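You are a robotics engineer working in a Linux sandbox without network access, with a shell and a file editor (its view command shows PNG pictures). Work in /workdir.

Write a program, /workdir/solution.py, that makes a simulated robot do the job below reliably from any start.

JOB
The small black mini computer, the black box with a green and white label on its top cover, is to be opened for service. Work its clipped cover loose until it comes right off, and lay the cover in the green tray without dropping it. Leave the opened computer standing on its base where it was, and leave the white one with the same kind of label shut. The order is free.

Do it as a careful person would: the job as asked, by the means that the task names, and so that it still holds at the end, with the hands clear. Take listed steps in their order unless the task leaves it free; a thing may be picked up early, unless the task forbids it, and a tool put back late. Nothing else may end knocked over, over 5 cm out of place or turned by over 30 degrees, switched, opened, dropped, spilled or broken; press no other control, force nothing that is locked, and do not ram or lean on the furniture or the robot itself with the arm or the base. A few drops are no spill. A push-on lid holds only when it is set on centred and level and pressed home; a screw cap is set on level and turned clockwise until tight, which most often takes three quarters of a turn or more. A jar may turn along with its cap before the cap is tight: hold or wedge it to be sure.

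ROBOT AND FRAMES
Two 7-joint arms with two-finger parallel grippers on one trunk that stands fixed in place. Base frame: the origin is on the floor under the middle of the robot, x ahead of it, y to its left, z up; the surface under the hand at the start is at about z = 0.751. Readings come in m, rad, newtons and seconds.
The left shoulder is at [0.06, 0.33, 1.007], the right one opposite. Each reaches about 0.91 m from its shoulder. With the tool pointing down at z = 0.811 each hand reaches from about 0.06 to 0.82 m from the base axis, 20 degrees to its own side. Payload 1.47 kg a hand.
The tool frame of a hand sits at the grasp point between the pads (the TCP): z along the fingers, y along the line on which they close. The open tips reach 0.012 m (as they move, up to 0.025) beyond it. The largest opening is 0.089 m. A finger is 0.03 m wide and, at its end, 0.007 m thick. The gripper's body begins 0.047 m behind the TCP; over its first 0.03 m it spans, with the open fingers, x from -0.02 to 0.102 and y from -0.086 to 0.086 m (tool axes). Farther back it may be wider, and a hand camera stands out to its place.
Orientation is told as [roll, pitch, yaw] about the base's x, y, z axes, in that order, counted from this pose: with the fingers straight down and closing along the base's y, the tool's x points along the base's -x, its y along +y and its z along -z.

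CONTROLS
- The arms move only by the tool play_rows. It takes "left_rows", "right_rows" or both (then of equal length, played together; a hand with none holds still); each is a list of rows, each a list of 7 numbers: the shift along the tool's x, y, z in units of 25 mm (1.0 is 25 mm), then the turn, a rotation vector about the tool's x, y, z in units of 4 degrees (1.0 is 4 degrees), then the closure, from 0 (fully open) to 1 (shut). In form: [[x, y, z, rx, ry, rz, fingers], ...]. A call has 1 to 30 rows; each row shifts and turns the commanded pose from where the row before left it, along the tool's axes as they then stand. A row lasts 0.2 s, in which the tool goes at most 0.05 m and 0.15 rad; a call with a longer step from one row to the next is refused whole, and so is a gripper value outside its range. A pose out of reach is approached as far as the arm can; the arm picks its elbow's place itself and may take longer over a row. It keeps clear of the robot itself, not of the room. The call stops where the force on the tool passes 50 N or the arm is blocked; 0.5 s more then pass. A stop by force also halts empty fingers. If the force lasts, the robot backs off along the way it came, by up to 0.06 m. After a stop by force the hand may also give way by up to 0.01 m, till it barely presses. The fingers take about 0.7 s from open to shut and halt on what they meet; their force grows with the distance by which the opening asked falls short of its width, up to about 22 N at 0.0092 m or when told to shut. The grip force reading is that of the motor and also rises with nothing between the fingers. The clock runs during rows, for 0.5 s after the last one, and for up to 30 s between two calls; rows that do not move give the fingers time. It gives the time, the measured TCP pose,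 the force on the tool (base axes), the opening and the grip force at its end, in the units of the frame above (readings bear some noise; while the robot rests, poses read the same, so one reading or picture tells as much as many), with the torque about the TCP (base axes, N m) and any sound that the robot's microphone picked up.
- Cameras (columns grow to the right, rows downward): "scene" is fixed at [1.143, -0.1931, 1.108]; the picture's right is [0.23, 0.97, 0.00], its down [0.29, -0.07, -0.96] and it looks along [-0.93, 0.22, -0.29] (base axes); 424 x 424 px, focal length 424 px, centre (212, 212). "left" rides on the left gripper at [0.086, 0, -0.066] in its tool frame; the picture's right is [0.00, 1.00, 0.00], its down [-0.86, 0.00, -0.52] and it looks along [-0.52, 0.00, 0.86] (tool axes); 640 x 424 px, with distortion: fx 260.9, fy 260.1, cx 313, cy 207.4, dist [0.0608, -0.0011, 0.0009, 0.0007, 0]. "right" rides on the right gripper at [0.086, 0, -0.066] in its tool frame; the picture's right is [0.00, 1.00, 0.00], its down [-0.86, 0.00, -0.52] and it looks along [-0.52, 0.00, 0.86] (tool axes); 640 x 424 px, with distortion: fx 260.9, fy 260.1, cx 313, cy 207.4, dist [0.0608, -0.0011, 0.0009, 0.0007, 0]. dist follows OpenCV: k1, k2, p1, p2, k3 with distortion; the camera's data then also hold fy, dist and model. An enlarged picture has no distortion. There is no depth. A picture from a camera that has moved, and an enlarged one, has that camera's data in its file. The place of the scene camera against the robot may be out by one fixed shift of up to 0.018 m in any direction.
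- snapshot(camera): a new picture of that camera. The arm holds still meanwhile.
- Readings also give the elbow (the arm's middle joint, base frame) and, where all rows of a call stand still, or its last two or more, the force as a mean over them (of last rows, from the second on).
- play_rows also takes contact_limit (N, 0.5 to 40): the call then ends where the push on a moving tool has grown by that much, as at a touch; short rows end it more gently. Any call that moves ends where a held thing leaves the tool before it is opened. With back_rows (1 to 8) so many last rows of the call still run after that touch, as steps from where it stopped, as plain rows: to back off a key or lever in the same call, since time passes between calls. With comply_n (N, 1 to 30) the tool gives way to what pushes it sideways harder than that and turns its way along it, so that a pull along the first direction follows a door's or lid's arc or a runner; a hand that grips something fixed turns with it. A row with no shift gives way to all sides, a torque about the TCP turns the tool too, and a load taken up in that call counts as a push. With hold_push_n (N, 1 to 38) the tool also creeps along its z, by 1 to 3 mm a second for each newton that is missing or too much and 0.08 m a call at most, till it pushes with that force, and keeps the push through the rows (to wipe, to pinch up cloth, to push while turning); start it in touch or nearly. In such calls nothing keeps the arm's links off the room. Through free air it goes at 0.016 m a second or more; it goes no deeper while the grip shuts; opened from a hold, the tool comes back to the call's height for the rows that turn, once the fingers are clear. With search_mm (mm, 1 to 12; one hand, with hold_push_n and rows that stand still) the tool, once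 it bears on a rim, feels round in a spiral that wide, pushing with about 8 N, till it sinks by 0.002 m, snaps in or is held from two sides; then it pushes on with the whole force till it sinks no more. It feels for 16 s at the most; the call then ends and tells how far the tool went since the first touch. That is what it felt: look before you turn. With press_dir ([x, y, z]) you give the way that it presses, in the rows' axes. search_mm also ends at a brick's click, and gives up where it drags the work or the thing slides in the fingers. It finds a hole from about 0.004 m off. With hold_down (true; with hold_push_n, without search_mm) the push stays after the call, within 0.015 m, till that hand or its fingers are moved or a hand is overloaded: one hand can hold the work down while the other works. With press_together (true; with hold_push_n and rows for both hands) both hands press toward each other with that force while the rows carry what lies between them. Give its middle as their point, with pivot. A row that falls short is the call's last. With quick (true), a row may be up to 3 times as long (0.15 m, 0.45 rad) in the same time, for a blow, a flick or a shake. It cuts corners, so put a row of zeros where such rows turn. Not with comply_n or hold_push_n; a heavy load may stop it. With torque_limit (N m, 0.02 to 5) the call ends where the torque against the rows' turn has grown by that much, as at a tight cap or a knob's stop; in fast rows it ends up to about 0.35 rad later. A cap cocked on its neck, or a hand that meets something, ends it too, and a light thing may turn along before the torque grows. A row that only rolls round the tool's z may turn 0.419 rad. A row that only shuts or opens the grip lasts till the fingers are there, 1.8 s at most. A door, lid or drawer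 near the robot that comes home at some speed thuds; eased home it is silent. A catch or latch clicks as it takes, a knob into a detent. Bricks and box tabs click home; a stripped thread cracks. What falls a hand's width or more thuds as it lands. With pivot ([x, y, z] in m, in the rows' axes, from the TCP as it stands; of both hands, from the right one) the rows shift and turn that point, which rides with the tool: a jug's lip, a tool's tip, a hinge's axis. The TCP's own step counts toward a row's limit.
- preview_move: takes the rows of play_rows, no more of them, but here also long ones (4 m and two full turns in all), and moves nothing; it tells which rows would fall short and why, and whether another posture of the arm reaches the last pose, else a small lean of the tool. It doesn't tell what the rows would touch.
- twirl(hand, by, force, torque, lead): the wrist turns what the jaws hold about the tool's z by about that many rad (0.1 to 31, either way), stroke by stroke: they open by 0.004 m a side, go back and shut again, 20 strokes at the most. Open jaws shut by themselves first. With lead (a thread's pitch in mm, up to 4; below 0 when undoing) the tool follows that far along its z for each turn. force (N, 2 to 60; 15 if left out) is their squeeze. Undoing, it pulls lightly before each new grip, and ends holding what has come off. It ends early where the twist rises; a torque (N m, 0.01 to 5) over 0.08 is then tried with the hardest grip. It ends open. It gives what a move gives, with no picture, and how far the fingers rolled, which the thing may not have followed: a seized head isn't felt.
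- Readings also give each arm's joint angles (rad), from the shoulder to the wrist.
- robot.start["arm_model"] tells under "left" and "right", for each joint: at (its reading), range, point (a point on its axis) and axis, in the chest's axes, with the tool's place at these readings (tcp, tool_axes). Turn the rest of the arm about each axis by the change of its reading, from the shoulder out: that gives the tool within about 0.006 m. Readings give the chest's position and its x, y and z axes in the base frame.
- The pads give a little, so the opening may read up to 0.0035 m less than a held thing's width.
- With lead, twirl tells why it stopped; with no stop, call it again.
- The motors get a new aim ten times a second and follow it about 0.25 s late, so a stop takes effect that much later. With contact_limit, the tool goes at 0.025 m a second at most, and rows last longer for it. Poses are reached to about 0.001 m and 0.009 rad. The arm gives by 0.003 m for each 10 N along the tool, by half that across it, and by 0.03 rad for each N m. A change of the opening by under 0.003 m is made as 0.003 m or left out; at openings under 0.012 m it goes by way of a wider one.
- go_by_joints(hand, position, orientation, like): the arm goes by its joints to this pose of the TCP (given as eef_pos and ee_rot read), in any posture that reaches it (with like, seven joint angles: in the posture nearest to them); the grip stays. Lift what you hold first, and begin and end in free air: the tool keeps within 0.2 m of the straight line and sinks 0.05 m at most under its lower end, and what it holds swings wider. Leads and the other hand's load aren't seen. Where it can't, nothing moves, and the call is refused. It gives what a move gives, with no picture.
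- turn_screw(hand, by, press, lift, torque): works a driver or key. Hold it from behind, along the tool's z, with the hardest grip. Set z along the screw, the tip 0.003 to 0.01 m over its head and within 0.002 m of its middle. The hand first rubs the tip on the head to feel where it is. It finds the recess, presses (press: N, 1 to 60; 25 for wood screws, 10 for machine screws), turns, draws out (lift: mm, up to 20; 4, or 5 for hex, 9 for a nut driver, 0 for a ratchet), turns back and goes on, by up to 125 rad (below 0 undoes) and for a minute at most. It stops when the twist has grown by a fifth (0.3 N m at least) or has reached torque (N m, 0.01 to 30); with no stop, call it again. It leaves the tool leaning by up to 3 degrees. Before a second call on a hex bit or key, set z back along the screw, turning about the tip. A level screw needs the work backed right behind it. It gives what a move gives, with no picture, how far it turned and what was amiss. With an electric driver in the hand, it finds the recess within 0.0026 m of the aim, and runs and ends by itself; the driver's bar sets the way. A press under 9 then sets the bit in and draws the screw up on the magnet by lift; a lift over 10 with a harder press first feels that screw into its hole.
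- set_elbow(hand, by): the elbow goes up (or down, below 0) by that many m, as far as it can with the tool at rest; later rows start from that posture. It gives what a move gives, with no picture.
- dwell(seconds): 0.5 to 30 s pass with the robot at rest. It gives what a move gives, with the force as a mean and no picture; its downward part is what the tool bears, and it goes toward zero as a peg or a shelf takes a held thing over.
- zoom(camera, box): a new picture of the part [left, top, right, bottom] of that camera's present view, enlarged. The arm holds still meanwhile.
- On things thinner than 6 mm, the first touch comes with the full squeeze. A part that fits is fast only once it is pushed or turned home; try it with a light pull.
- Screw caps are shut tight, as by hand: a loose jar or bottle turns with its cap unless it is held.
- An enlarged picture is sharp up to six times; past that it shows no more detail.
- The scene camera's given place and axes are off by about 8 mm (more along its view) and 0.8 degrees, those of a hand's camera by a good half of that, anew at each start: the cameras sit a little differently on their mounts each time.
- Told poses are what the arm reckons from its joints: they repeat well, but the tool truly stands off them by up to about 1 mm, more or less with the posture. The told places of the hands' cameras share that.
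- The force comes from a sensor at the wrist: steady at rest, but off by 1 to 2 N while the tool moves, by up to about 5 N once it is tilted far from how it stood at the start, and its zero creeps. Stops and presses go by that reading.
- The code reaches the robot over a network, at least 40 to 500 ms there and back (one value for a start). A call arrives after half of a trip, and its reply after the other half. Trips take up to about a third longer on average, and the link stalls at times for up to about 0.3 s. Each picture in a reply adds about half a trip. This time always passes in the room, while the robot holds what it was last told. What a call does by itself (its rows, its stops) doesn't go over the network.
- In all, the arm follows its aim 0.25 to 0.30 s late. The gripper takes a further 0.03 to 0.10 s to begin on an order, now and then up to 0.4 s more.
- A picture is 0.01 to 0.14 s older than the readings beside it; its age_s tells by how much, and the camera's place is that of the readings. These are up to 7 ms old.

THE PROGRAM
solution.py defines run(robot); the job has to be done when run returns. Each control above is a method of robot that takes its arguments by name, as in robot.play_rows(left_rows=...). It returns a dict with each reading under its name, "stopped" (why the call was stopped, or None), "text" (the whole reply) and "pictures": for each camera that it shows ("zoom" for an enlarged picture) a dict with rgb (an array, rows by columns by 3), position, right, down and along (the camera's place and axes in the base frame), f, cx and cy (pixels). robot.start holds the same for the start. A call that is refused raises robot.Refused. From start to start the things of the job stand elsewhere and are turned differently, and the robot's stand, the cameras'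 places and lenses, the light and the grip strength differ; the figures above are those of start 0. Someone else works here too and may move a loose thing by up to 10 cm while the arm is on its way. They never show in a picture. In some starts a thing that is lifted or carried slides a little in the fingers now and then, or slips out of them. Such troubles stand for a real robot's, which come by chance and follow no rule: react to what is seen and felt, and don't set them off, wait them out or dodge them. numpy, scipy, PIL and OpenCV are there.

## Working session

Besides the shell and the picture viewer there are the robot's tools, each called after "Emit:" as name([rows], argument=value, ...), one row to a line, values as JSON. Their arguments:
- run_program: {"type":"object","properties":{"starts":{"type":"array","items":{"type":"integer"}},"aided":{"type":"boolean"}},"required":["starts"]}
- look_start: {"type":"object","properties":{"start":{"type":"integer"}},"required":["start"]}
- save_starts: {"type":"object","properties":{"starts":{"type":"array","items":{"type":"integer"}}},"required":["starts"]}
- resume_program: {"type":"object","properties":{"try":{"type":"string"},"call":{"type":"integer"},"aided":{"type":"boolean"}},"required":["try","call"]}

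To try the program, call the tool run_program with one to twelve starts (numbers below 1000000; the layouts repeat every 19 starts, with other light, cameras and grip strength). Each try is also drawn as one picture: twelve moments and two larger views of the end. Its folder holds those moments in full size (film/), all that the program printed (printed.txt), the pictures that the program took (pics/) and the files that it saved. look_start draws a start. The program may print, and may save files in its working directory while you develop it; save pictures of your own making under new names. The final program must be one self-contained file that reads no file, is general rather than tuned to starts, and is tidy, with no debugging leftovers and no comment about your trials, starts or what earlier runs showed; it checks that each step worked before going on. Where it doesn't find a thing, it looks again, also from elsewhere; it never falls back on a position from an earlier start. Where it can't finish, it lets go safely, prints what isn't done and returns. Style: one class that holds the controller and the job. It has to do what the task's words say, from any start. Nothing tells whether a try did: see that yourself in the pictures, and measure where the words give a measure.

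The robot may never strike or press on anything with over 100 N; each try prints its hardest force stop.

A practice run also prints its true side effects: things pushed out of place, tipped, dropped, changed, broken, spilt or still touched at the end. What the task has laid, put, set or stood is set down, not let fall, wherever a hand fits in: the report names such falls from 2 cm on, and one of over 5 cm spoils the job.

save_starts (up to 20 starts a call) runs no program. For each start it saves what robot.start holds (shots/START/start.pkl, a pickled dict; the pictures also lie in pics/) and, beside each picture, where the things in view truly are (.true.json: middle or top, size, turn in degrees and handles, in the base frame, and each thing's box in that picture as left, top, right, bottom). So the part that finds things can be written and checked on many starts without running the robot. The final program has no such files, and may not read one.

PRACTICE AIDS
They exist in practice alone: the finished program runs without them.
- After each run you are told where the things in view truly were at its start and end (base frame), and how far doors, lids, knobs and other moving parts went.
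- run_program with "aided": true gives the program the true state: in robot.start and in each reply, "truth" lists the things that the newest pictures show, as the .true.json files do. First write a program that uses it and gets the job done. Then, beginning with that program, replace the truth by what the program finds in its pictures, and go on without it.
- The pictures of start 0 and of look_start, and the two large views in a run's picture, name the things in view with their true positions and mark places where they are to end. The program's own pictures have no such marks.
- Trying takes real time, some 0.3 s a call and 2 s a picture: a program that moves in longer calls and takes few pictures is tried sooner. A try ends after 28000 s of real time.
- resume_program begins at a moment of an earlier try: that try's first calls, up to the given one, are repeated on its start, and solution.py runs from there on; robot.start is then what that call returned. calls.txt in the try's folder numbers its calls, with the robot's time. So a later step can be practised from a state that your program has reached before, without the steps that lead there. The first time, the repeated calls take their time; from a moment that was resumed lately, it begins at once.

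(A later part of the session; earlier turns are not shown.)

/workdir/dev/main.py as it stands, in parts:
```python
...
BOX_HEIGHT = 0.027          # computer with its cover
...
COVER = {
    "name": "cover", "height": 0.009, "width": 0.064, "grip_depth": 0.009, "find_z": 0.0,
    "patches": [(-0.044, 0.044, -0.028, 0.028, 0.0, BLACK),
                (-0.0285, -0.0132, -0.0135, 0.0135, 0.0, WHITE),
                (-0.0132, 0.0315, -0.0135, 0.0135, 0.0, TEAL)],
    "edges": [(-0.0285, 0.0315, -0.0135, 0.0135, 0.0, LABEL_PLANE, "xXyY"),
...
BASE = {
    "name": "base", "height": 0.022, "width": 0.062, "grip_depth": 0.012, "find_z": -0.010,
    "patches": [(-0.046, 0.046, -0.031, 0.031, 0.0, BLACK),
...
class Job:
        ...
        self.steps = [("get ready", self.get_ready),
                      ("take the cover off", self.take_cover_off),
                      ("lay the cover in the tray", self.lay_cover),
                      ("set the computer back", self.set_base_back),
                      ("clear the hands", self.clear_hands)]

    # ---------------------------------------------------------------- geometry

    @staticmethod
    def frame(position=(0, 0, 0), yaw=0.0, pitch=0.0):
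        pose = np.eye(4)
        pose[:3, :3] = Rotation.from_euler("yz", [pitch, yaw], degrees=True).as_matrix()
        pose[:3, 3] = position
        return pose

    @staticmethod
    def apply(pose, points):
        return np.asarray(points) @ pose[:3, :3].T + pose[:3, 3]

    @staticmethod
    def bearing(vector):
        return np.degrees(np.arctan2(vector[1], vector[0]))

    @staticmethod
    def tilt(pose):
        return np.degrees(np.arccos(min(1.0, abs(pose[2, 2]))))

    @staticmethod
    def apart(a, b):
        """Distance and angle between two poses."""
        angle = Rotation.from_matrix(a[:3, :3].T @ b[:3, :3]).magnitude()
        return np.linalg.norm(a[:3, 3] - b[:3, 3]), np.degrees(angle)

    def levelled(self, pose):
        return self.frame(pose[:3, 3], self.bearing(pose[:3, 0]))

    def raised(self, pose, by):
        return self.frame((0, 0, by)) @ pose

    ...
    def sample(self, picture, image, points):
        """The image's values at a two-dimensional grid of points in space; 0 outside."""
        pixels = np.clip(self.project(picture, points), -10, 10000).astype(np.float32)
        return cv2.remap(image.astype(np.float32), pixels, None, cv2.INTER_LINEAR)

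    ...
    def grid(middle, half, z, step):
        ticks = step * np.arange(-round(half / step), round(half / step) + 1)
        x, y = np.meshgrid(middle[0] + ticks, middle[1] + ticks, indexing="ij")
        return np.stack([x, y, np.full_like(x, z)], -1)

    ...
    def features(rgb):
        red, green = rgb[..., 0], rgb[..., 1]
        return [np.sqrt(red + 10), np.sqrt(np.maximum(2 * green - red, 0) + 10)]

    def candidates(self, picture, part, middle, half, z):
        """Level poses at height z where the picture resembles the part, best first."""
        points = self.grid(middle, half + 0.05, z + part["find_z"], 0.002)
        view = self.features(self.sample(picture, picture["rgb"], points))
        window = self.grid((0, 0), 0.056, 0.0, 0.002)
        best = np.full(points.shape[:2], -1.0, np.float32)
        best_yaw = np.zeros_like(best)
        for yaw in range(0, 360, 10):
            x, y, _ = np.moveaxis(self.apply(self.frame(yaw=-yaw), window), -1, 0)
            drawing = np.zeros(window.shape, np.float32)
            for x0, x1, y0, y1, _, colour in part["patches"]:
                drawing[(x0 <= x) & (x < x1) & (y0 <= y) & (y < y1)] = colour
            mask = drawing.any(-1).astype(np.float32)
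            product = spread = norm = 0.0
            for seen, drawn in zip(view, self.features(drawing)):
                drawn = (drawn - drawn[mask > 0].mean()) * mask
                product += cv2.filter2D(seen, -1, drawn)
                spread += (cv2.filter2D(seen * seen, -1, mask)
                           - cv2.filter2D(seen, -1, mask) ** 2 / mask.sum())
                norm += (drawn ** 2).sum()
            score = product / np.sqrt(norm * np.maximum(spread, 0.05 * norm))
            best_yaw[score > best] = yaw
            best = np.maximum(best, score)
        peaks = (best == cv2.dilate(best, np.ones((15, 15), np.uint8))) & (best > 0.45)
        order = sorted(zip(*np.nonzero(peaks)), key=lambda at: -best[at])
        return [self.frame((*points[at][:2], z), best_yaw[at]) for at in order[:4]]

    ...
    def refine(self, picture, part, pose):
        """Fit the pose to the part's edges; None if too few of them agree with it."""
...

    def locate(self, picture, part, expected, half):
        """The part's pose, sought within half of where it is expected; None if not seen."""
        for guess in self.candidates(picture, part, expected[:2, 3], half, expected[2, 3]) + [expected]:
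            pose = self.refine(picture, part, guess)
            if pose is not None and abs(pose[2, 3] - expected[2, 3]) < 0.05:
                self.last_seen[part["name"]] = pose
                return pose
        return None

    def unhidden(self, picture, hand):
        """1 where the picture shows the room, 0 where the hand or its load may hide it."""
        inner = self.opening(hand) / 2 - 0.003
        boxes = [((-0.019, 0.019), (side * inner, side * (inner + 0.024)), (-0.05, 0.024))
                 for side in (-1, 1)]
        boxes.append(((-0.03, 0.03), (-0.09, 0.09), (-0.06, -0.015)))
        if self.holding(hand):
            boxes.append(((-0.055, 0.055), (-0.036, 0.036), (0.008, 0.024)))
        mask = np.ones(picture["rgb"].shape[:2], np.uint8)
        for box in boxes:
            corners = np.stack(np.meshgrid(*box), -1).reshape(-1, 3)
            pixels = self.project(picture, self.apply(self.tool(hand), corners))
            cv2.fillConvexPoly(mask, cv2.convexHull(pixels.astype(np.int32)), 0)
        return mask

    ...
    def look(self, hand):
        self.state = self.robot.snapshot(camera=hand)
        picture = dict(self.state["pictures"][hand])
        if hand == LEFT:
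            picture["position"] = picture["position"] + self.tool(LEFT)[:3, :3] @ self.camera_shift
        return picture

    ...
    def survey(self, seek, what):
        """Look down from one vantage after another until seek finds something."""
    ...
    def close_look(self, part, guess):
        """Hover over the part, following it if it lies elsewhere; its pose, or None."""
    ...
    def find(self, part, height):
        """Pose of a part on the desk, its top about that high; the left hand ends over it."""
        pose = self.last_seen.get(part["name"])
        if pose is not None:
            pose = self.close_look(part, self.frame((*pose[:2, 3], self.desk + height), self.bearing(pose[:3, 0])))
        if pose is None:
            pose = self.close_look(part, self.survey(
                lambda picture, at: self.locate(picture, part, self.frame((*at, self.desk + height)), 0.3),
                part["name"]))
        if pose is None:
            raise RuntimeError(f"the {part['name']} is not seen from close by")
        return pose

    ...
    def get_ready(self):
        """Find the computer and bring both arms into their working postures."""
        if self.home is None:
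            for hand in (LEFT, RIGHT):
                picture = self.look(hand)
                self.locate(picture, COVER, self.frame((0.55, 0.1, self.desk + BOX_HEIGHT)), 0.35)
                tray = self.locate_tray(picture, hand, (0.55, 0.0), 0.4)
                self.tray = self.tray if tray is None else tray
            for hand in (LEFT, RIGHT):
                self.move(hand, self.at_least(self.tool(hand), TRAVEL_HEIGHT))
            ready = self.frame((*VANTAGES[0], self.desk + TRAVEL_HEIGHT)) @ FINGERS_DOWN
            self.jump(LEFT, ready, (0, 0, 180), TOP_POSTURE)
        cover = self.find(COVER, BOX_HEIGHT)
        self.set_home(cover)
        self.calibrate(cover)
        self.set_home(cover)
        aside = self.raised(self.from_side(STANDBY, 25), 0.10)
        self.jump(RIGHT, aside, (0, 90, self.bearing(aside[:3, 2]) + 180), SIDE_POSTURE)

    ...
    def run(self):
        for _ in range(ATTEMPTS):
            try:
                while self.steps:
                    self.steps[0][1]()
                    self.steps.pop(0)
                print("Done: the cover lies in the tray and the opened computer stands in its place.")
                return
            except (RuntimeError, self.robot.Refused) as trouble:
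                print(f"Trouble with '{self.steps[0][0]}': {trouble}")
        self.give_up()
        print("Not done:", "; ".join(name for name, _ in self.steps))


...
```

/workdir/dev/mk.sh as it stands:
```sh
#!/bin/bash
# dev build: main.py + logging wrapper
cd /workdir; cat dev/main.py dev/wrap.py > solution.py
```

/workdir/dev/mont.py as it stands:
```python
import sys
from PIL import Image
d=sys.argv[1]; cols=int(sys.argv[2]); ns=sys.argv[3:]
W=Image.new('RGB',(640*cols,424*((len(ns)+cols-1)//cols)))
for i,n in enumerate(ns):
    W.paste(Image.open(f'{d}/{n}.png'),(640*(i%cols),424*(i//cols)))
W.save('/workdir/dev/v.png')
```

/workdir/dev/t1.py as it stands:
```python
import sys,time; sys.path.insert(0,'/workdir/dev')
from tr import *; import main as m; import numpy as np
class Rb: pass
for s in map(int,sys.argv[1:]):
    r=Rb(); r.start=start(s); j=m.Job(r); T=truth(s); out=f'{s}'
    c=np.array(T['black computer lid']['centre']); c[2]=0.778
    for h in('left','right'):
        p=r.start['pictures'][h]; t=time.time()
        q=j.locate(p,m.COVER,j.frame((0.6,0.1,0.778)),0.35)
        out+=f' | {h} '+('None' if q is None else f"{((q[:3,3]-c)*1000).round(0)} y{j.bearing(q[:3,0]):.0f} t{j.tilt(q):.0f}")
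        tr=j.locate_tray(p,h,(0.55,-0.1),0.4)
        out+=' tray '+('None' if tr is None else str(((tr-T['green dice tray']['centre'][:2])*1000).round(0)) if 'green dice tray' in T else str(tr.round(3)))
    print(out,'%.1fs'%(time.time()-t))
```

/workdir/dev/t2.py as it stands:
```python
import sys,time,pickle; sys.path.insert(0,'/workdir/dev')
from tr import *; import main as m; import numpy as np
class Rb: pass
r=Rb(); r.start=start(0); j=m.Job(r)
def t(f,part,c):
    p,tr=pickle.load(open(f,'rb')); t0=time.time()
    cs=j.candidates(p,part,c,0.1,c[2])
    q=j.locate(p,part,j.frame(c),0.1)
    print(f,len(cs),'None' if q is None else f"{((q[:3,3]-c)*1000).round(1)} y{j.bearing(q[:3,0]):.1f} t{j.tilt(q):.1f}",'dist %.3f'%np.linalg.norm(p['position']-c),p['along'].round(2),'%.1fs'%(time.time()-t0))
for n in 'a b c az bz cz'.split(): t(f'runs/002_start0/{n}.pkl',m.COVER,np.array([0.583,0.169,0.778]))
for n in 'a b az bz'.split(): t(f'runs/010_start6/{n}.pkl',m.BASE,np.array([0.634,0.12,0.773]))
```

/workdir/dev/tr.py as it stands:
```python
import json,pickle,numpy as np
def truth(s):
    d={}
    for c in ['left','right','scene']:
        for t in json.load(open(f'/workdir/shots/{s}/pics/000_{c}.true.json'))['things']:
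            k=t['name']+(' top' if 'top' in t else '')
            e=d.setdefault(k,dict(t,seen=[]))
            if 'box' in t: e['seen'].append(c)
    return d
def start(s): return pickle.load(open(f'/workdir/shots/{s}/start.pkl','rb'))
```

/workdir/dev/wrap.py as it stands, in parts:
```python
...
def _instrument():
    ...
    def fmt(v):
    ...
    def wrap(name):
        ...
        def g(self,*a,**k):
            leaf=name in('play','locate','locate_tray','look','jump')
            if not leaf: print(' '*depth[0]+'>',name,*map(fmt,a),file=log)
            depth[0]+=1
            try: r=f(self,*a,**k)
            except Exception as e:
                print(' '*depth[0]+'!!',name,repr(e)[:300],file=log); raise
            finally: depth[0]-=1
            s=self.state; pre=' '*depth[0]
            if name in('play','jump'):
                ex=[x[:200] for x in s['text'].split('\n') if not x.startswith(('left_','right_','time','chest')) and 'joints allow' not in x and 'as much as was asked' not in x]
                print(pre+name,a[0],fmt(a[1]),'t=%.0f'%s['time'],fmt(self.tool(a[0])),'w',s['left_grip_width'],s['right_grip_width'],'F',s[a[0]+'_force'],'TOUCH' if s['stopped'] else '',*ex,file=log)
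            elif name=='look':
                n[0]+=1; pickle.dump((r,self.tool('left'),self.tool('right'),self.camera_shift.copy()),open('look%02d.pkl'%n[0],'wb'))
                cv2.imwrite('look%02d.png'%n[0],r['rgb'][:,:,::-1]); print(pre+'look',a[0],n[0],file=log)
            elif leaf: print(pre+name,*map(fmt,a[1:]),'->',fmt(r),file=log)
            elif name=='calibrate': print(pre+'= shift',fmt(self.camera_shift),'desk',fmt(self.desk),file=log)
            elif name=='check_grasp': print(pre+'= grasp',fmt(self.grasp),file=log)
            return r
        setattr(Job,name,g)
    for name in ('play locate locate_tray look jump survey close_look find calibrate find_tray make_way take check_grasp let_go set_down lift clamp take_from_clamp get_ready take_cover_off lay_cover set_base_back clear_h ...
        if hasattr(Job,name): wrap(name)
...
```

View /workdir/dev/v.png

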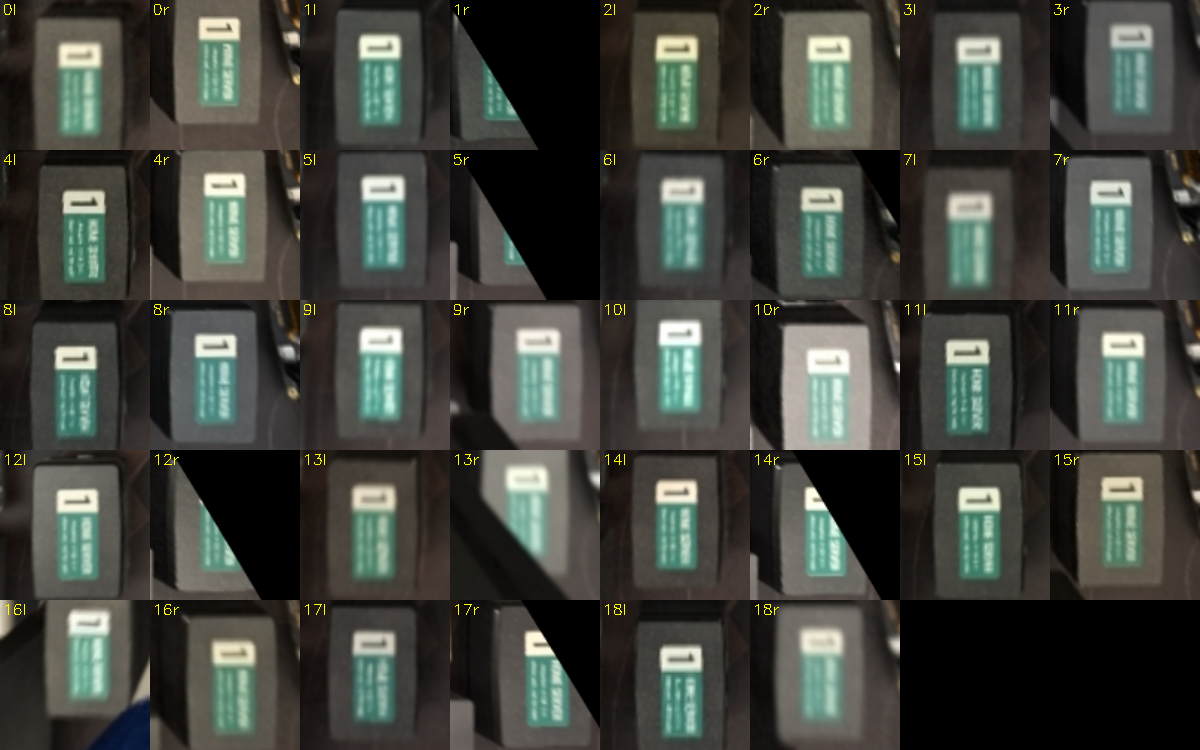

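```bash
cd /workdir; python3 - <<'E'
s=open('dev/main.py').read()
s=s.replace('''    def candidates(self, picture, part, middle, half, z):
        """Level poses at height z where the picture resembles the part, best first."""
        points = self.grid(middle, half + 0.05, z + part["find_z"], 0.002)
''','''    @staticmethod
    def draw(part, points):
        """The part's colours at these points of its own frame, and the points on its surface."""
        x, y = points[..., 0], points[..., 1]
        drawing, surface = np.zeros(points.shape, np.float32), points.copy()
        for x0, x1, y0, y1, z, colour in part["patches"]:
            inside = (x0 <= x) & (x < x1) & (y0 <= y) & (y < y1)
            drawing[inside], surface[inside, 2] = colour, z
        return drawing, surface

    def resemblance(self, picture, part, pose):
        """Correlation between the picture and the part's look at this pose."""
        drawing, surface = self.draw(part, self.grid((0, 0), 0.05, 0.0, 0.001))
        view, mask = self.sample(picture, picture["rgb"], self.apply(pose, surface)), drawing.any(-1)
        seen, drawn = (np.concatenate([plane - plane.mean() for plane in self.features(image[mask])])
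                       for image in (view, drawing))
        return seen @ drawn / np.sqrt((seen @ seen) * (drawn @ drawn) + 1e-9)

    def candidates(self, picture, part, expected, half):
        """Level poses within half of the expected one that resemble the part, best first."""
        z = expected[2, 3]
        points = self.grid(expected[:2, 3], half + 0.05, z + part["find_z"], 0.002)
''')
s=s.replace('''            x, y, _ = np.moveaxis(self.apply(self.frame(yaw=-yaw), window), -1, 0)
            drawing = np.zeros(window.shape, np.float32)
            for x0, x1, y0, y1, _, colour in part["patches"]:
                drawing[(x0 <= x) & (x < x1) & (y0 <= y) & (y < y1)] = colour
''','''            drawing, _ = self.draw(part, self.apply(self.frame(yaw=-yaw), window))
''')
a=s.index('    def locate(self, picture'); b=s.index('    def unhidden')
s=s[:a]+'''    def spot(self, picture, part, middle, height):
        """Rough pose of a part on the desk with its top that high, seen from afar; or None."""
        for pose in self.candidates(picture, part, self.frame((*middle, self.desk + height)), 0.35):
            if self.resemblance(picture, part, pose) > part["likeness"]:
                self.last_seen[part["name"]] = pose
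                return pose
        return None

    def locate(self, picture, part, expected, half):
        """Exact pose of a part seen from close by, within half of the expected one; or None."""
        for guess in self.candidates(picture, part, expected, half) + [expected]:
            pose = self.refine(picture, part, guess)
            if pose is not None and self.resemblance(picture, part, pose) > part["likeness"]:
                self.last_seen[part["name"]] = pose
                return pose
        return None

'''+s[b:]
s=s.replace('"find_z": 0.0,','"find_z": 0.0, "likeness": 0.75,').replace('"find_z": -0.010,','"find_z": -0.010, "likeness": 0.65,')
s=s.replace('''            pose = self.close_look(part, self.survey(
                lambda picture, at: self.locate(picture, part, self.frame((*at, self.desk + height)), 0.3),
                part["name"]))
''','''            pose = self.close_look(part, self.survey(
                lambda picture, at: self.spot(picture, part, at, height), part["name"]))
''')
s=s.replace('''self.locate(picture, COVER, self.frame((0.55, 0.1, self.desk + BOX_HEIGHT)), 0.35)''','''self.spot(picture, COVER, (0.55, 0.1), BOX_HEIGHT)''')
open('dev/main.py','w').write(s)
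s=open('dev/wrap.py').read()
s=s.replace("leaf=name in('play',","leaf=name in('spot','play',").replace("'play locate ","'play spot locate ")
s=s.replace("elif leaf: print(pre+name,*map(fmt,a[1:]),'->',fmt(r),file=log)","elif leaf: print(pre+name,*map(fmt,a[1:]),'->',fmt(r),'%.2f'%self.resemblance(a[0],a[1],r) if name!='locate_tray' and r is not None else '',file=log)")
open('dev/wrap.py','w').write(s)
E
sed -i 's/q=j.locate(p,m.COVER,j.frame((0.6,0.1,0.778)),0.35)/q=j.spot(p,m.COVER,(0.55,0.1),0.027)/' dev/t1.py; sed -i 's/cs=j.candidates(p,part,c,0.1,c\[2\])/cs=j.candidates(p,part,j.frame(c),0.1); print([round(float(j.resemblance(p,part,x)),2) for x in cs],end=" ")/' dev/t2.py
python3 dev/t1.py 2 9 10 16; python3 dev/t2.py; dev/mk.sh
```

```text
2 | left [4. 2. 0.] y0 t0 tray [-1. -1.] | right [4. 2. 0.] y0 t0 tray [ 5. -7.] 1.8s
9 | left [-2.  4.  0.] y0 t0 tray None | right [-2. 10.  0.] y0 t0 tray [-3.  2.] 2.1s
10 | left [-7.  3.  0.] y0 t0 tray [-14.  21.] | right [13.  3.  0.] y0 t0 tray [ 8. -5.] 1.8s
16 | left [-14.  10.   0.] y0 t0 tray None | right [6. 6. 0.] y0 t0 tray [6. 1.] 1.7s
[0.91, 0.54, 0.51, 0.48] runs/002_start0/a.pkl 4 [5.2 2.4 2. ] y0.2 t0.3 dist 0.172 [ 0.52 -0.   -0.86] 0.7s
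[0.9, 0.58, 0.52, 0.41] runs/002_start0/b.pkl 4 [3.8 2.2 0.5] y-0.0 t1.1 dist 0.194 [ 0. -0. -1.] 0.7s
[0.9, 0.52, 0.5, 0.4] runs/002_start0/c.pkl 4 [5.2 2.3 1.6] y0.1 t0.3 dist 0.147 [ 0.51  0.   -0.86] 0.7s
[0.89, 0.57, 0.49, 0.48] runs/002_start0/az.pkl 4 [5.6 2.4 0.9] y0.1 t0.7 dist 0.172 [ 0.52 -0.   -0.86] 0.6s
[0.88, 0.57, 0.52, 0.48] runs/002_start0/bz.pkl 4 [ 4.5  2.3 -1.7] y-0.2 t0.2 dist 0.194 [ 0. -0. -1.] 0.7s
[0.89, 0.65, 0.5, 0.44] runs/002_start0/cz.pkl 4 [5.4 2.2 0.9] y0.1 t0.6 dist 0.147 [ 0.51  0.   -0.86] 0.8s
[0.72] runs/010_start6/a.pkl 1 [-0.7 -2.5 -0.8] y-0.5 t0.9 dist 0.152 [ 0.  0. -1.] 0.7s
[0.67] runs/010_start6/b.pkl 1 [-1.2 -2.2 -0.8] y-0.2 t0.7 dist 0.152 [-0.52  0.   -0.86] 0.9s
[0.71] runs/010_start6/az.pkl 1 [-0.4 -2.3 -1.3] y-0.3 t0.7 dist 0.152 [ 0.  0. -1.] 0.7s
[0.64] runs/010_start6/bz.pkl 1 [-1.1 -2.3 -1.1] y-0.1 t0.4 dist 0.152 [-0.51  0.01 -0.86] 0.7s
```

Emit:
run_program(starts=[0])

```text
start 0: the program crashed; ended at 1 s after 1 calls; force stops 0; side effects: none; picture: runs/011_start0/film.png
truly, at the start (base frame, m): black mini computer middle [0.583, 0.169, 0.762], turned 0.0 degrees; black computer lid middle [0.583, 0.169, 0.774], turned 0.0 degrees; green dice tray top [0.425, -0.242, 0.753], turned 102.0 degrees; water can cap middle [0.423, 0.401, 0.926], turned 21.0 degrees; water can middle [0.423, 0.401, 0.841], turned 21.0 degrees; bare miner board fan middle [0.543, 0.263, 0.779], turned to 0.0 degrees (shut 0.0, open 360.0); bare miner board middle [0.564, 0.263, 0.769], turned 13.0 degrees; blued backup plate middle [0.494, 0.265, 0.753], turned 8.0 degrees; square blank backup plate middle [0.492, 0.306, 0.753], turned 8.0 degrees; small heat-tinted plate middle [0.477, 0.226,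 0.753], turned -30.0 degrees; green dice tray middle [0.425, -0.242, 0.765], turned 12.0 degrees; bench dust brush middle [0.565, -0.2, 0.766], turned 90.0 degrees; white chip card middle [0.538, 0.352, 0.751], turned 9.0 degrees; cased miner fan middle [0.639, 0.305, 0.784], turned to 0.0 degrees (shut 0.0, open 360.0); black server memory card middle [0.54, 0.169, 0.755], turned -90.0 degrees; green stick miner middle [0.504, 0.161, 0.759], turned 0.0 degrees
truly, at the end (base frame, m): black mini computer middle [0.583, 0.169, 0.762], turned 0.0 degrees; black computer lid middle [0.583, 0.169, 0.774], turned 0.0 degrees; green dice tray top [0.425, -0.242, 0.753], turned 102.0 degrees; water can cap middle [0.423, 0.401, 0.926], turned 21.0 degrees; water can middle [0.423, 0.401, 0.841], turned 21.0 degrees; bare miner board fan middle [0.543, 0.263, 0.779], turned to 0.0 degrees (shut 0.0, open 360.0); bare miner board middle [0.564, 0.263, 0.769], turned 13.0 degrees; blued backup plate middle [0.494, 0.265, 0.753], turned 8.0 degrees; square blank backup plate middle [0.492, 0.306, 0.753], turned 8.0 degrees; small heat-tinted plate middle [0.477, 0.226, 0.753], turned -30.0 degrees; green dice tray middle [0.425, -0.242, 0.765], turned 12.0 degrees; bench dust brush middle [0.565, -0.2, 0.766], turned 90.0 degrees; white chip card middle [0.538, 0.352, 0.751], turned 9.0 degrees; cased miner fan middle [0.639, 0.305, 0.784], turned to 0.0 degrees (shut 0.0, open 360.0); black server memory card middle [0.54, 0.169, 0.755], turned -90.0 degrees; green stick miner middle [0.504, 0.161, 0.759], turned 0.0 degrees
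truly, parts that move: bare miner board fan turns from 0 (shut) to 360 (open) degrees: 0 at the start, 0 to 0 on the way, 0 at the end; cased miner fan turns from 0 (shut) to 360 (open) degrees: 0 at the start, 0 to 0 on the way, 0 at the end
Traceback (most recent call last):
  File "solution.py", line 724, in run
    _instrument(); _run(robot)
                   ~~~~^^^^^^^
  File "solution.py", line 681, in run
    Job(robot).run()
    ~~~~~~~~~~~~~~^^
  File "solution.py", line 670, in run
    self.steps[0][1]()
    ~~~~~~~~~~~~~~~~^^
  File "solution.py", line 704, in g
    try: r=f(self,*a,**k)
           ~^^^^^^^^^^^^^
  File "solution.py", line 598, in get_ready
    picture = self.look(hand)
  File "solution.py", line 704, in g
    try: r=f(self,*a,**k)
           ~^^^^^^^^^^^^^
  File "solution.py", line 339, in look
    picture["position"] = picture["position"] + self.tool(LEFT)[:3, :3] @ self.camera_shift
                                                ~~~~~~~~~^^^^^^
  File "solution.py", line 345, in tool
    pose = self.frame(self.state[hand + "_eef_pos"])
                      ~~~~~~~~~~^^^^^^^^^^^^^^^^^^^
KeyError: 'left_eef_pos'
```

```bash
cd /workdir; python3 - <<'E'
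s=open('dev/main.py').read()
s=s.replace('''        self.state = self.robot.snapshot(camera=hand)
        picture = dict(self.state["pictures"][hand])
''','''        picture = dict(self.robot.snapshot(camera=hand)["pictures"][hand])
''')
s=s.replace('"likeness": 0.65','"likeness": 0.55')
s=s.replace('''            try:
                while self.steps:
''','''            try:
                self.state = self.robot.dwell(seconds=0.5)
                while self.steps:
''')
open('dev/main.py','w').write(s)
E
dev/mk.sh
```

```text
(no output)
```

Emit:
run_program(starts=[0])

```text
start 0: the program ran to its end; ended at 155 s after 76 calls; force stops 0; side effects: none; picture: runs/012_start0/film.png
truly, at the start (base frame, m): black mini computer middle [0.583, 0.169, 0.762], turned 0.0 degrees; black computer lid middle [0.583, 0.169, 0.774], turned 0.0 degrees; green dice tray top [0.425, -0.242, 0.753], turned 102.0 degrees; water can cap middle [0.423, 0.401, 0.926], turned 21.0 degrees; water can middle [0.423, 0.401, 0.841], turned 21.0 degrees; bare miner board fan middle [0.543, 0.263, 0.779], turned to 0.0 degrees (shut 0.0, open 360.0); bare miner board middle [0.564, 0.263, 0.769], turned 13.0 degrees; blued backup plate middle [0.494, 0.265, 0.753], turned 8.0 degrees; square blank backup plate middle [0.492, 0.306, 0.753], turned 8.0 degrees; small heat-tinted plate middle [0.477, 0.226, 0.753], turned -30.0 degrees; green dice tray middle [0.425, -0.242, 0.765], turned 12.0 degrees; bench dust brush middle [0.565, -0.2, 0.766], turned 90.0 degrees; white chip card middle [0.538, 0.352, 0.751], turned 9.0 degrees; cased miner fan middle [0.639, 0.305, 0.784], turned to 0.0 degrees (shut 0.0, open 360.0); black server memory card middle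 [0.54, 0.169, 0.755], turned -90.0 degrees; green stick miner middle [0.504, 0.161, 0.759], turned 0.0 degrees
truly, at the end (base frame, m): black mini computer middle [0.581, 0.171, 0.762], turned 0.0 degrees; black computer lid middle [0.423, -0.239, 0.757], turned -58.0 degrees; green dice tray top [0.426, -0.243, 0.753], turned 102.0 degrees; node power button middle [0.604, 0.008, 0.771], slid to -0.0 (shut 0.0, open 0.001); spare backup plate middle [0.636, -0.111, 0.755], turned 4.0 degrees; grey node computer middle [0.663, 0.057, 0.772], turned -2.0 degrees; grey plate tray middle [0.66, -0.135, 0.757], turned 0.0 degrees; white computer lid middle [0.53, 0.077, 0.774], turned 3.0 degrees; spare backup plate middle [0.636, -0.159, 0.755], turned 0.0 degrees; white mini computer middle [0.53, 0.077, 0.762], turned 3.0 degrees; spare backup plate middle [0.684, -0.159, 0.755], turned 2.0 degrees; bench dust brush middle [0.565, -0.2, 0.766], turned 90.0 degrees; bare miner board fan middle [0.543, 0.263, 0.779], turned to 0.0 degrees (shut 0.0, open 360.0); green stick miner middle [0.504, 0.161, 0.759], turned 0.0 degrees; bare miner board middle [0.564, 0.263, 0.769], turned 13.0 degrees; cased miner fan middle [0.639, 0.305, 0.784], turned to 0.0 degrees (shut 0.0, open 360.0)
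truly, parts that move: bare miner board fan turns from 0 (shut) to 360 (open) degrees: 0 at the start, 0 to 0 on the way, 0 at the end; cased miner fan turns from 0 (shut) to 360 (open) degrees: 0 at the start, 0 to 0 on the way, 0 at the end; node power button slides from 0 (shut) to 1 (open) mm: -0 at the start, -0 to -0 on the way, -0 at the end; miner board reset button slides from 0 (shut) to 0 (open) mm: -0 at the start, -0 to -0 on the way, -0 at the end; miner board page button slides from 0 (shut) to 0 (open) mm: -0 at the start, -0 to -0 on the way, -0 at the end
Done: the cover lies in the tray and the opened computer stands in its place.
```

```bash
cd /workdir; cat runs/012_start0/log.txt | cut -c1-230
```

```text
> get_ready
 look left 1
 spot cover [0.55 0.1 ] 0.0270 -> <0.5900 0.1720 0.7780 h0.0 t0.0> 0.90
 locate_tray left [0.55 0.  ] 0.4000 -> None 
 look right 2
 spot cover [0.55 0.1 ] 0.0270 -> <0.5740 0.1660 0.7780 h0.0 t0.0> 0.86
 locate_tray right [0.55 0.  ] 0.4000 -> [ 0.4165 -0.2385] 
 play left list2 t=7 <0.4762 0.2842 1.0616 h180.0 t0.1> w 0.0888 0.0888 F [-0.1, 0.1, 0.0] 
 play right list2 t=8 <0.4462 -0.1200 1.0609 h-179.9 t0.1> w 0.0888 0.0888 F [-0.1, 0.1, -0.5] 
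 jump left <0.5000 0.2000 1.0610 h0.0 t0.0> t=13 <0.5002 0.2000 1.0610 h0.1 t0.2> w 0.0888 0.0888 F [0.1, 0.0, 0.1] 
 > find cover 0.0270
  > close_look cover <0.5740 0.1660 0.7780 h0.0 t0.0>
   play left list10 t=16 <0.5729 0.1663 0.8370 h-0.0 t0.3> w 0.0888 0.0888 F [-0.1, 0.2, -0.2] 
   look left 3
   locate cover <0.5740 0.1660 0.7780 h0.0 t0.0> 0.1200 -> <0.5770 0.1705 0.7792 h0.1 t1.2> 0.90
 > calibrate <0.5770 0.1705 0.7792 h0.1 t1.2>
  play left list12 t=20 <0.5772 0.1716 0.8394 h80.1 t0.3> w 0.0888 0.0888 F [0.0, 0.3, 0.1] 
  look left 4
  locate cover <0.5770 0.1705 0.7792 h0.1 t1.2> 0.0300 -> <0.5820 0.1648 0.7785 h-0.7 t1.6> 0.77
  play left list23 t=27 <0.5774 0.1701 0.8406 h-80.0 t0.4> w 0.0888 0.0888 F [0.2, 0.1, -0.2] 
  look left 5
  locate cover <0.5820 0.1648 0.7785 h-0.7 t1.6> 0.0300 -> <0.5811 0.1764 0.7792 h-0.1 t0.9> 0.88
  play left list12 t=31 <0.5775 0.1713 0.8383 h0.3 t0.3> w 0.0888 0.0888 F [0.0, 0.0, 0.3] 
  look left 6
  locate cover <0.5811 0.1764 0.7792 h-0.1 t0.9> 0.0300 -> <0.5770 0.1704 0.7793 h0.2 t1.0> 0.91
  play left list2 t=34 <0.5777 0.1713 0.8385 h0.2 t0.2> w 0.0 0.0888 F [0.1, -0.1, 0.2] 
  play left list1 t=35 <0.5823 0.1701 0.8239 h0.2 t0.3> w 0.0 0.0888 F [0.2, -0.1, 0.1] 
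  play left list14 t=38 <0.5828 0.1703 0.8022 h0.2 t0.2> w 0.0 0.0888 F [0.3, -0.1, 0.7] TOUCH
  play left list1 t=40 <0.5821 0.1702 0.8386 h-0.3 t0.5> w 0.0 0.0888 F [0.1, 0.1, 0.0] 
  play left list2 t=42 <0.5818 0.1701 0.8397 h-0.3 t0.5> w 0.0888 0.0888 F [-0.1, 0.2, 0.0] 
 = shift [ 0.0058 -0.0004  0.0021] desk 0.7502
 jump right <0.6453 -0.1867 0.9502 h0.0 t90.0> t=46 <0.6456 -0.1871 0.9496 h109.7 t89.9> w 0.0888 0.0888 F [3.9, -3.4, -0.4] 
> take_cover_off
 > swing_right 25
  play right list5 t=48 <0.6448 -0.1855 0.8514 h-86.7 t89.8> w 0.0888 0.0888 F [3.6, -2.9, -0.5] 
 > find cover 0.0270
  > close_look cover <0.5770 0.1704 0.7772 h0.2 t0.0>
   play left list3 t=50 <0.5770 0.1710 0.8372 h0.2 t0.3> w 0.0888 0.0888 F [0.1, 0.2, -0.1] 
   look left 7
   locate cover <0.5770 0.1704 0.7772 h0.2 t0.0> 0.1200 -> <0.5830 0.1709 0.7770 h0.3 t0.9> 0.90
 > take cover <0.5830 0.1709 0.7770 h0.3 t0.9>
  play left list2 t=52 <0.5771 0.1711 0.8371 h0.2 t0.3> w 0.076 0.0888 F [0.1, 0.2, -0.1] 
  play left list1 t=53 <0.5834 0.1705 0.8098 h0.2 t0.3> w 0.076 0.0888 F [0.1, 0.3, 0.0] 
  play left list8 t=56 <0.5835 0.1714 0.7880 h0.7 t0.4> w 0.076 0.0888 F [0.1, 0.2, 0.1] 
  play left list2 t=58 <0.5835 0.1711 0.7885 h0.7 t0.5> w 0.064 0.0888 F [0.2, -0.6, 1.0] 
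  > check_grasp
   look left 8
   locate cover <0.5830 0.1709 0.7770 h0.3 t0.9> 0.0300 -> <0.5831 0.1725 0.7764 h0.0 t1.0> 0.83
  = grasp <-0.0005 0.0000 0.0121 h0.0 t1.1>
 > lift
  play left list7 t=61 <0.5838 0.1718 0.8875 h0.7 t0.4> w 0.064 0.0888 F [0.1, 0.1, -0.7] 
 > clamp
  play right list2 t=62 <0.6450 -0.1854 0.8512 h-80.2 t89.8> w 0.064 0.0888 F [3.5, -3.1, -0.5] 
  play left list12 t=65 <0.5829 0.1708 0.8891 h68.5 t0.7> w 0.064 0.0888 F [0.0, 0.0, -1.1] 
  > swing_right 0
   play right list10 t=68 <0.5346 0.0482 0.8502 h59.2 t90.0> w 0.064 0.0888 F [3.8, -2.5, -2.5] 
  > check_grasp
   look left 9
   locate cover <0.5827 0.1706 0.8775 h68.5 t0.5> 0.0300 -> <0.5813 0.1718 0.8773 h67.8 t0.7> 0.81
  = grasp <0.0001 0.0000 0.0123 h0.0 t1.0>
  play left list1 t=70 <0.5823 0.1709 0.8895 h69.0 t1.2> w 0.064 0.0888 F [0.2, 0.0, -1.0] 
  play right list2 t=72 <0.5592 0.1087 0.8496 h72.2 t90.0> w 0.064 0.0888 F [3.7, -2.0, -2.1] 
  play right list15 t=76 <0.5743 0.1508 0.8495 h75.3 t90.0> w 0.064 0.0888 F [3.5, -2.5, -2.3] 
  play right list2 t=77 <0.5743 0.1506 0.8505 h-74.8 t90.0> w 0.064 0.0624 F [3.1, -2.8, -1.5] 
 play left list12 t=81 <0.5823 0.1703 0.9116 h69.0 t1.2> w 0.064 0.0624 F [0.2, 0.1, -0.2]  heard: pop
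 > check_grasp
  look left 10
  locate cover <0.5825 0.1706 0.8993 h69.0 t0.2> 0.0300 -> <0.5813 0.1710 0.8992 h68.4 t1.1> 0.78
 = grasp <-0.0000 0.0000 0.0124 h0.0 t1.1>
 play left list1 t=83 <0.5826 0.1703 0.9306 h69.0 t1.2> w 0.064 0.0624 F [0.1, 0.2, -0.4] 
> lay_cover
 > find_tray
  > make_way list3
   > swing_right 42.9457
    play right list34 t=91 <0.6625 -0.3765 0.8512 h108.7 t90.0> w 0.064 0.0624 F [3.3, -3.5, -0.1] 
   play left list21 t=97 <0.4144 -0.2383 0.8970 h-57.9 t0.3> w 0.064 0.0624 F [0.1, 0.1, -0.4] 
  look left 11
  locate_tray left [ 0.4165 -0.2385] 0.1200 -> [ 0.4225 -0.2385] 
 > set_down <0.4225 -0.2385 0.7612 h-57.5 t0.0> 0.0360
  > check_grasp
   look left 12
   locate cover <0.4145 -0.2383 0.8846 h-57.9 t0.9> 0.0300 -> <0.4154 -0.2368 0.8850 h-58.4 t1.3> 0.78
  = grasp <-0.0008 0.0000 0.0120 h0.0 t1.2>
  play left list2 t=100 <0.4228 -0.2392 0.8414 h-57.9 t1.0> w 0.064 0.0624 F [0.1, -0.2, 1.0] 
  > check_grasp
   look left 13
   locate cover <0.4225 -0.2387 0.8294 h-57.9 t0.3> 0.0300 -> <0.4232 -0.2373 0.8275 h-58.4 t1.3> 0.79
  = grasp <-0.0016 0.0000 0.0139 h0.0 t1.3>
  play left list1 t=102 <0.4233 -0.2401 0.8113 h-57.4 t1.7> w 0.064 0.0624 F [0.2, 0.1, 0.5] 
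  play left list17 t=105 <0.4228 -0.2389 0.7736 h-57.4 t1.1> w 0.064 0.0624 F [0.4, 0.3, 1.0] TOUCH
  > let_go cover
   play left list2 t=107 <0.4228 -0.2389 0.7736 h-57.4 t1.1> w 0.0735 0.0624 F [0.1, 0.1, 0.3] 
   play left list2 t=108 <0.4220 -0.2374 0.8235 h-57.4 t1.1> w 0.0735 0.0624 F [0.0, 0.4, 0.1] 
 > find cover 0.0090
  > close_look cover <0.4225 -0.2385 0.7592 h-57.5 t0.0>
   play left list3 t=110 <0.4225 -0.2385 0.8372 h-57.4 t0.1> w 0.0735 0.0624 F [0.2, 0.2, 0.1] 
   look left 14
   locate cover <0.4225 -0.2385 0.7592 h-57.5 t0.0> 0.1200 -> <0.4235 -0.2377 0.7610 h-58.4 t0.7> 0.90
> set_base_back
 > take_from_clamp base 0.0180
  play left list23 t=116 <0.5844 0.1698 0.9329 h68.9 t0.1> w 0.0735 0.0624 F [0.1, 0.1, 0.2] 
  > swing_right 0
   play right list31 t=125 <0.5350 0.0477 0.8500 h-105.9 t90.0> w 0.0735 0.0624 F [3.3, -2.2, -3.2] 
  play right list6 t=127 <0.5748 0.1509 0.8495 h-121.7 t90.0> w 0.0735 0.0624 F [3.1, -2.7, -3.1] 
  look left 15
  locate base <0.5830 0.1709 0.8722 h68.8 t0.0> 0.0400 -> <0.5838 0.1724 0.8729 h68.8 t1.0> 0.62
  > take base <0.5838 0.1724 0.8729 h68.8 t1.0> 0.0168
   play left list2 t=129 <0.5842 0.1695 0.9328 h68.8 t0.1> w 0.0735 0.0624 F [0.1, -0.1, 0.2] 
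   play left list1 t=130 <0.5891 0.1882 0.9021 h68.8 t0.2> w 0.0735 0.0624 F [0.1, 0.1, -0.2] 
   play left list8 t=133 <0.5910 0.1876 0.8815 h68.8 t0.3> w 0.0735 0.0624 F [0.1, -0.1, 0.2] 
   play left list2 t=134 <0.5905 0.1878 0.8819 h68.8 t0.2> w 0.0628 0.0624 F [-0.8, 0.2, 0.8] 
   > check_grasp
    look left 16
    locate base <0.5838 0.1724 0.8729 h68.8 t1.0> 0.0300 -> None 
   = grasp <-0.0168 0.0000 0.0089 h0.0 t0.4>
 play right list2 t=137 <0.5750 0.1502 0.8501 h-116.5 t90.0> w 0.0628 0.0888 F [2.9, -2.3, -2.5] 
 > swing_right 10
  play right list8 t=139 <0.5942 -0.0403 0.8505 h35.3 t89.8> w 0.0628 0.0888 F [3.7, -2.6, -1.6] 
 > set_down <0.5830 0.1709 0.7720 h0.3 t0.0> 0.0220
  > check_grasp
   look left 17
   locate base <0.5847 0.1721 0.8725 h68.8 t0.4> 0.0300 -> None 
  = grasp <-0.0168 0.0000 0.0089 h0.0 t0.4>
  play left list10 t=143 <0.5997 0.1703 0.8327 h0.5 t0.5> w 0.0628 0.0888 F [0.3, 0.4, 0.3] 
  > check_grasp
   look left 18
   locate base <0.5830 0.1702 0.8236 h0.5 t0.2> 0.0300 -> <0.5833 0.1713 0.8224 h0.3 t0.4> 0.59
  = grasp <-0.0165 0.0000 0.0102 h0.0 t0.4>
  play left list1 t=145 <0.5985 0.1718 0.8038 h-0.1 t0.6> w 0.0628 0.0888 F [0.2, -0.4, 0.3] 
  play left list12 t=148 <0.6003 0.1711 0.7830 h0.4 t0.5> w 0.0628 0.0888 F [0.2, -0.2, 0.2] TOUCH
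  > let_go base
   play left list2 t=150 <0.6003 0.1711 0.7830 h0.4 t0.5> w 0.072 0.0888 F [0.1, -0.2, 0.4] 
   play left list2 t=151 <0.5995 0.1709 0.8325 h0.4 t0.4> w 0.072 0.0888 F [-0.2, -0.4, -0.4] 
 > find base 0.0220
  > close_look base <0.5830 0.1709 0.7722 h0.3 t0.0>
   play left list3 t=153 <0.5831 0.1706 0.8379 h0.4 t0.2> w 0.072 0.0888 F [0.2, -0.1, -0.1] 
   look left 19
   locate base <0.5830 0.1709 0.7722 h0.3 t0.0> 0.1200 -> <0.5836 0.1714 0.7741 h0.6 t1.0> 0.67
> clear_hands
 play left list3 t=155 <0.5826 0.1707 0.9371 h0.4 t0.2> w 0.072 0.0888 F [-0.3, -0.2, 0.0] 
```

View /workdir/runs/012_start0/film.png

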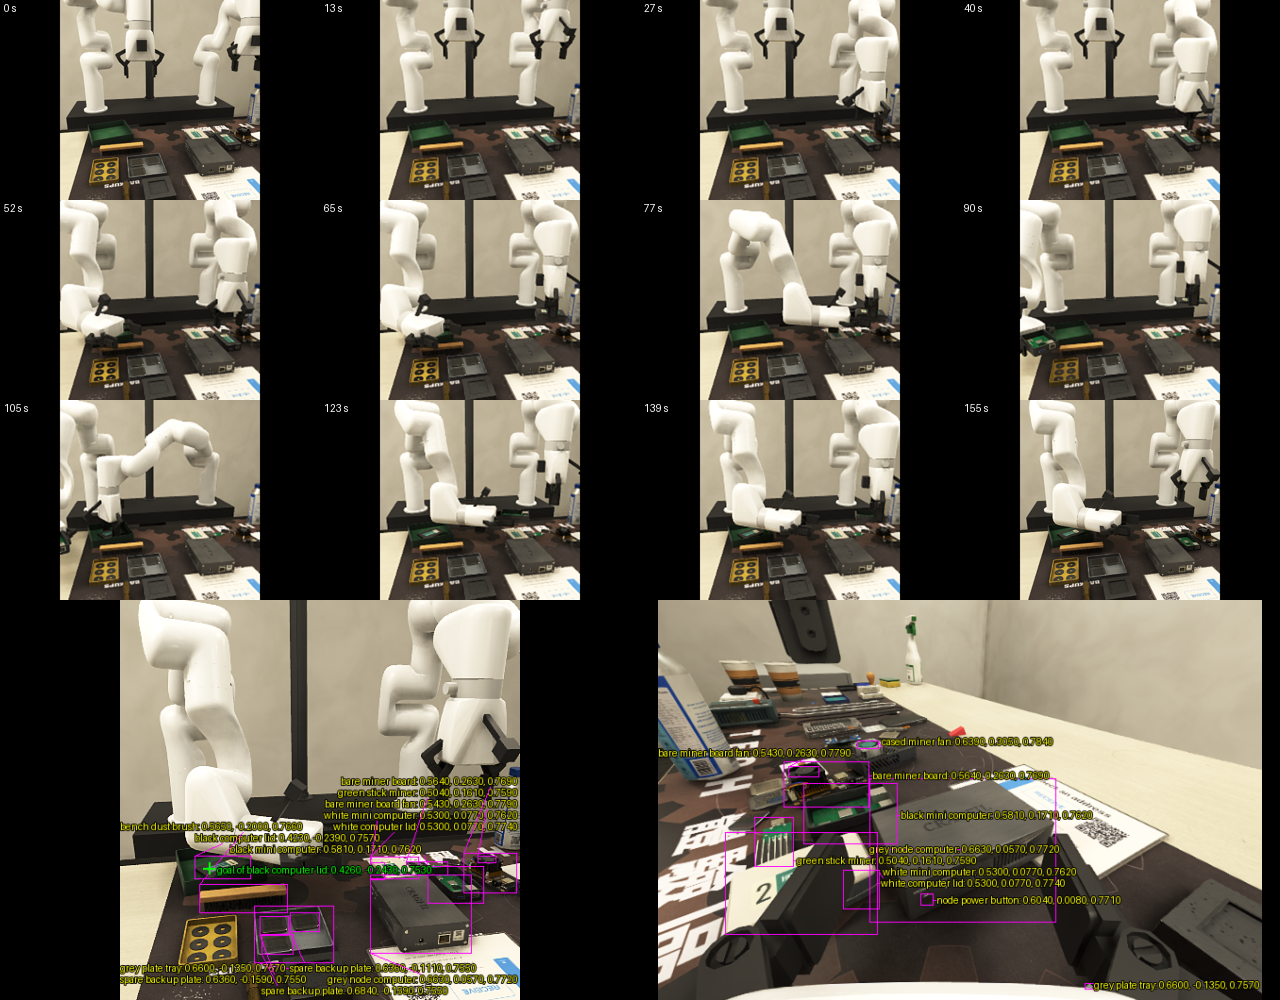

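```bash
cd /workdir; python3 dev/mont.py runs/012_start0 2 look04 look10 look11 look15 look16 look17
```

```text
(no output)
```

View /workdir/dev/v.png

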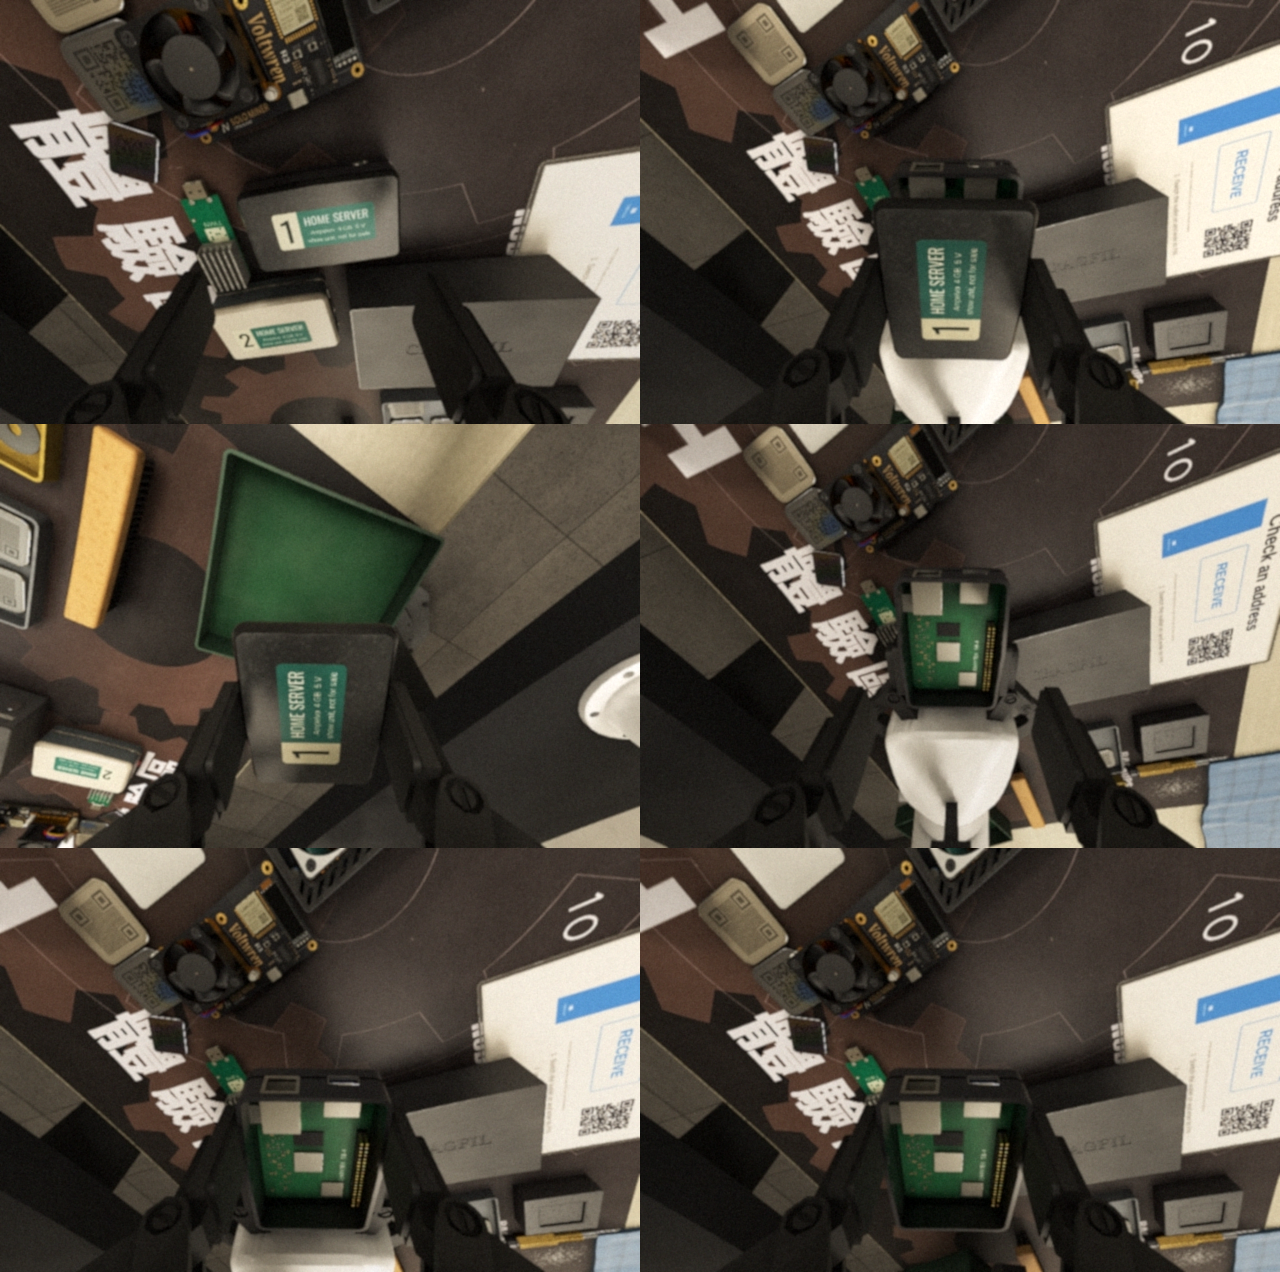

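```bash
cd /workdir; python3 - <<'E'
s=open('dev/main.py').read()
s=s.replace('''if pose is not None and self.resemblance(picture, part, pose) > part["likeness"]:''','''if pose is not None and self.resemblance(picture, part, pose) > 0.8 * part["likeness"]:''')
open('dev/main.py','w').write(s)
E
dev/mk.sh
```

```text
(no output)
```

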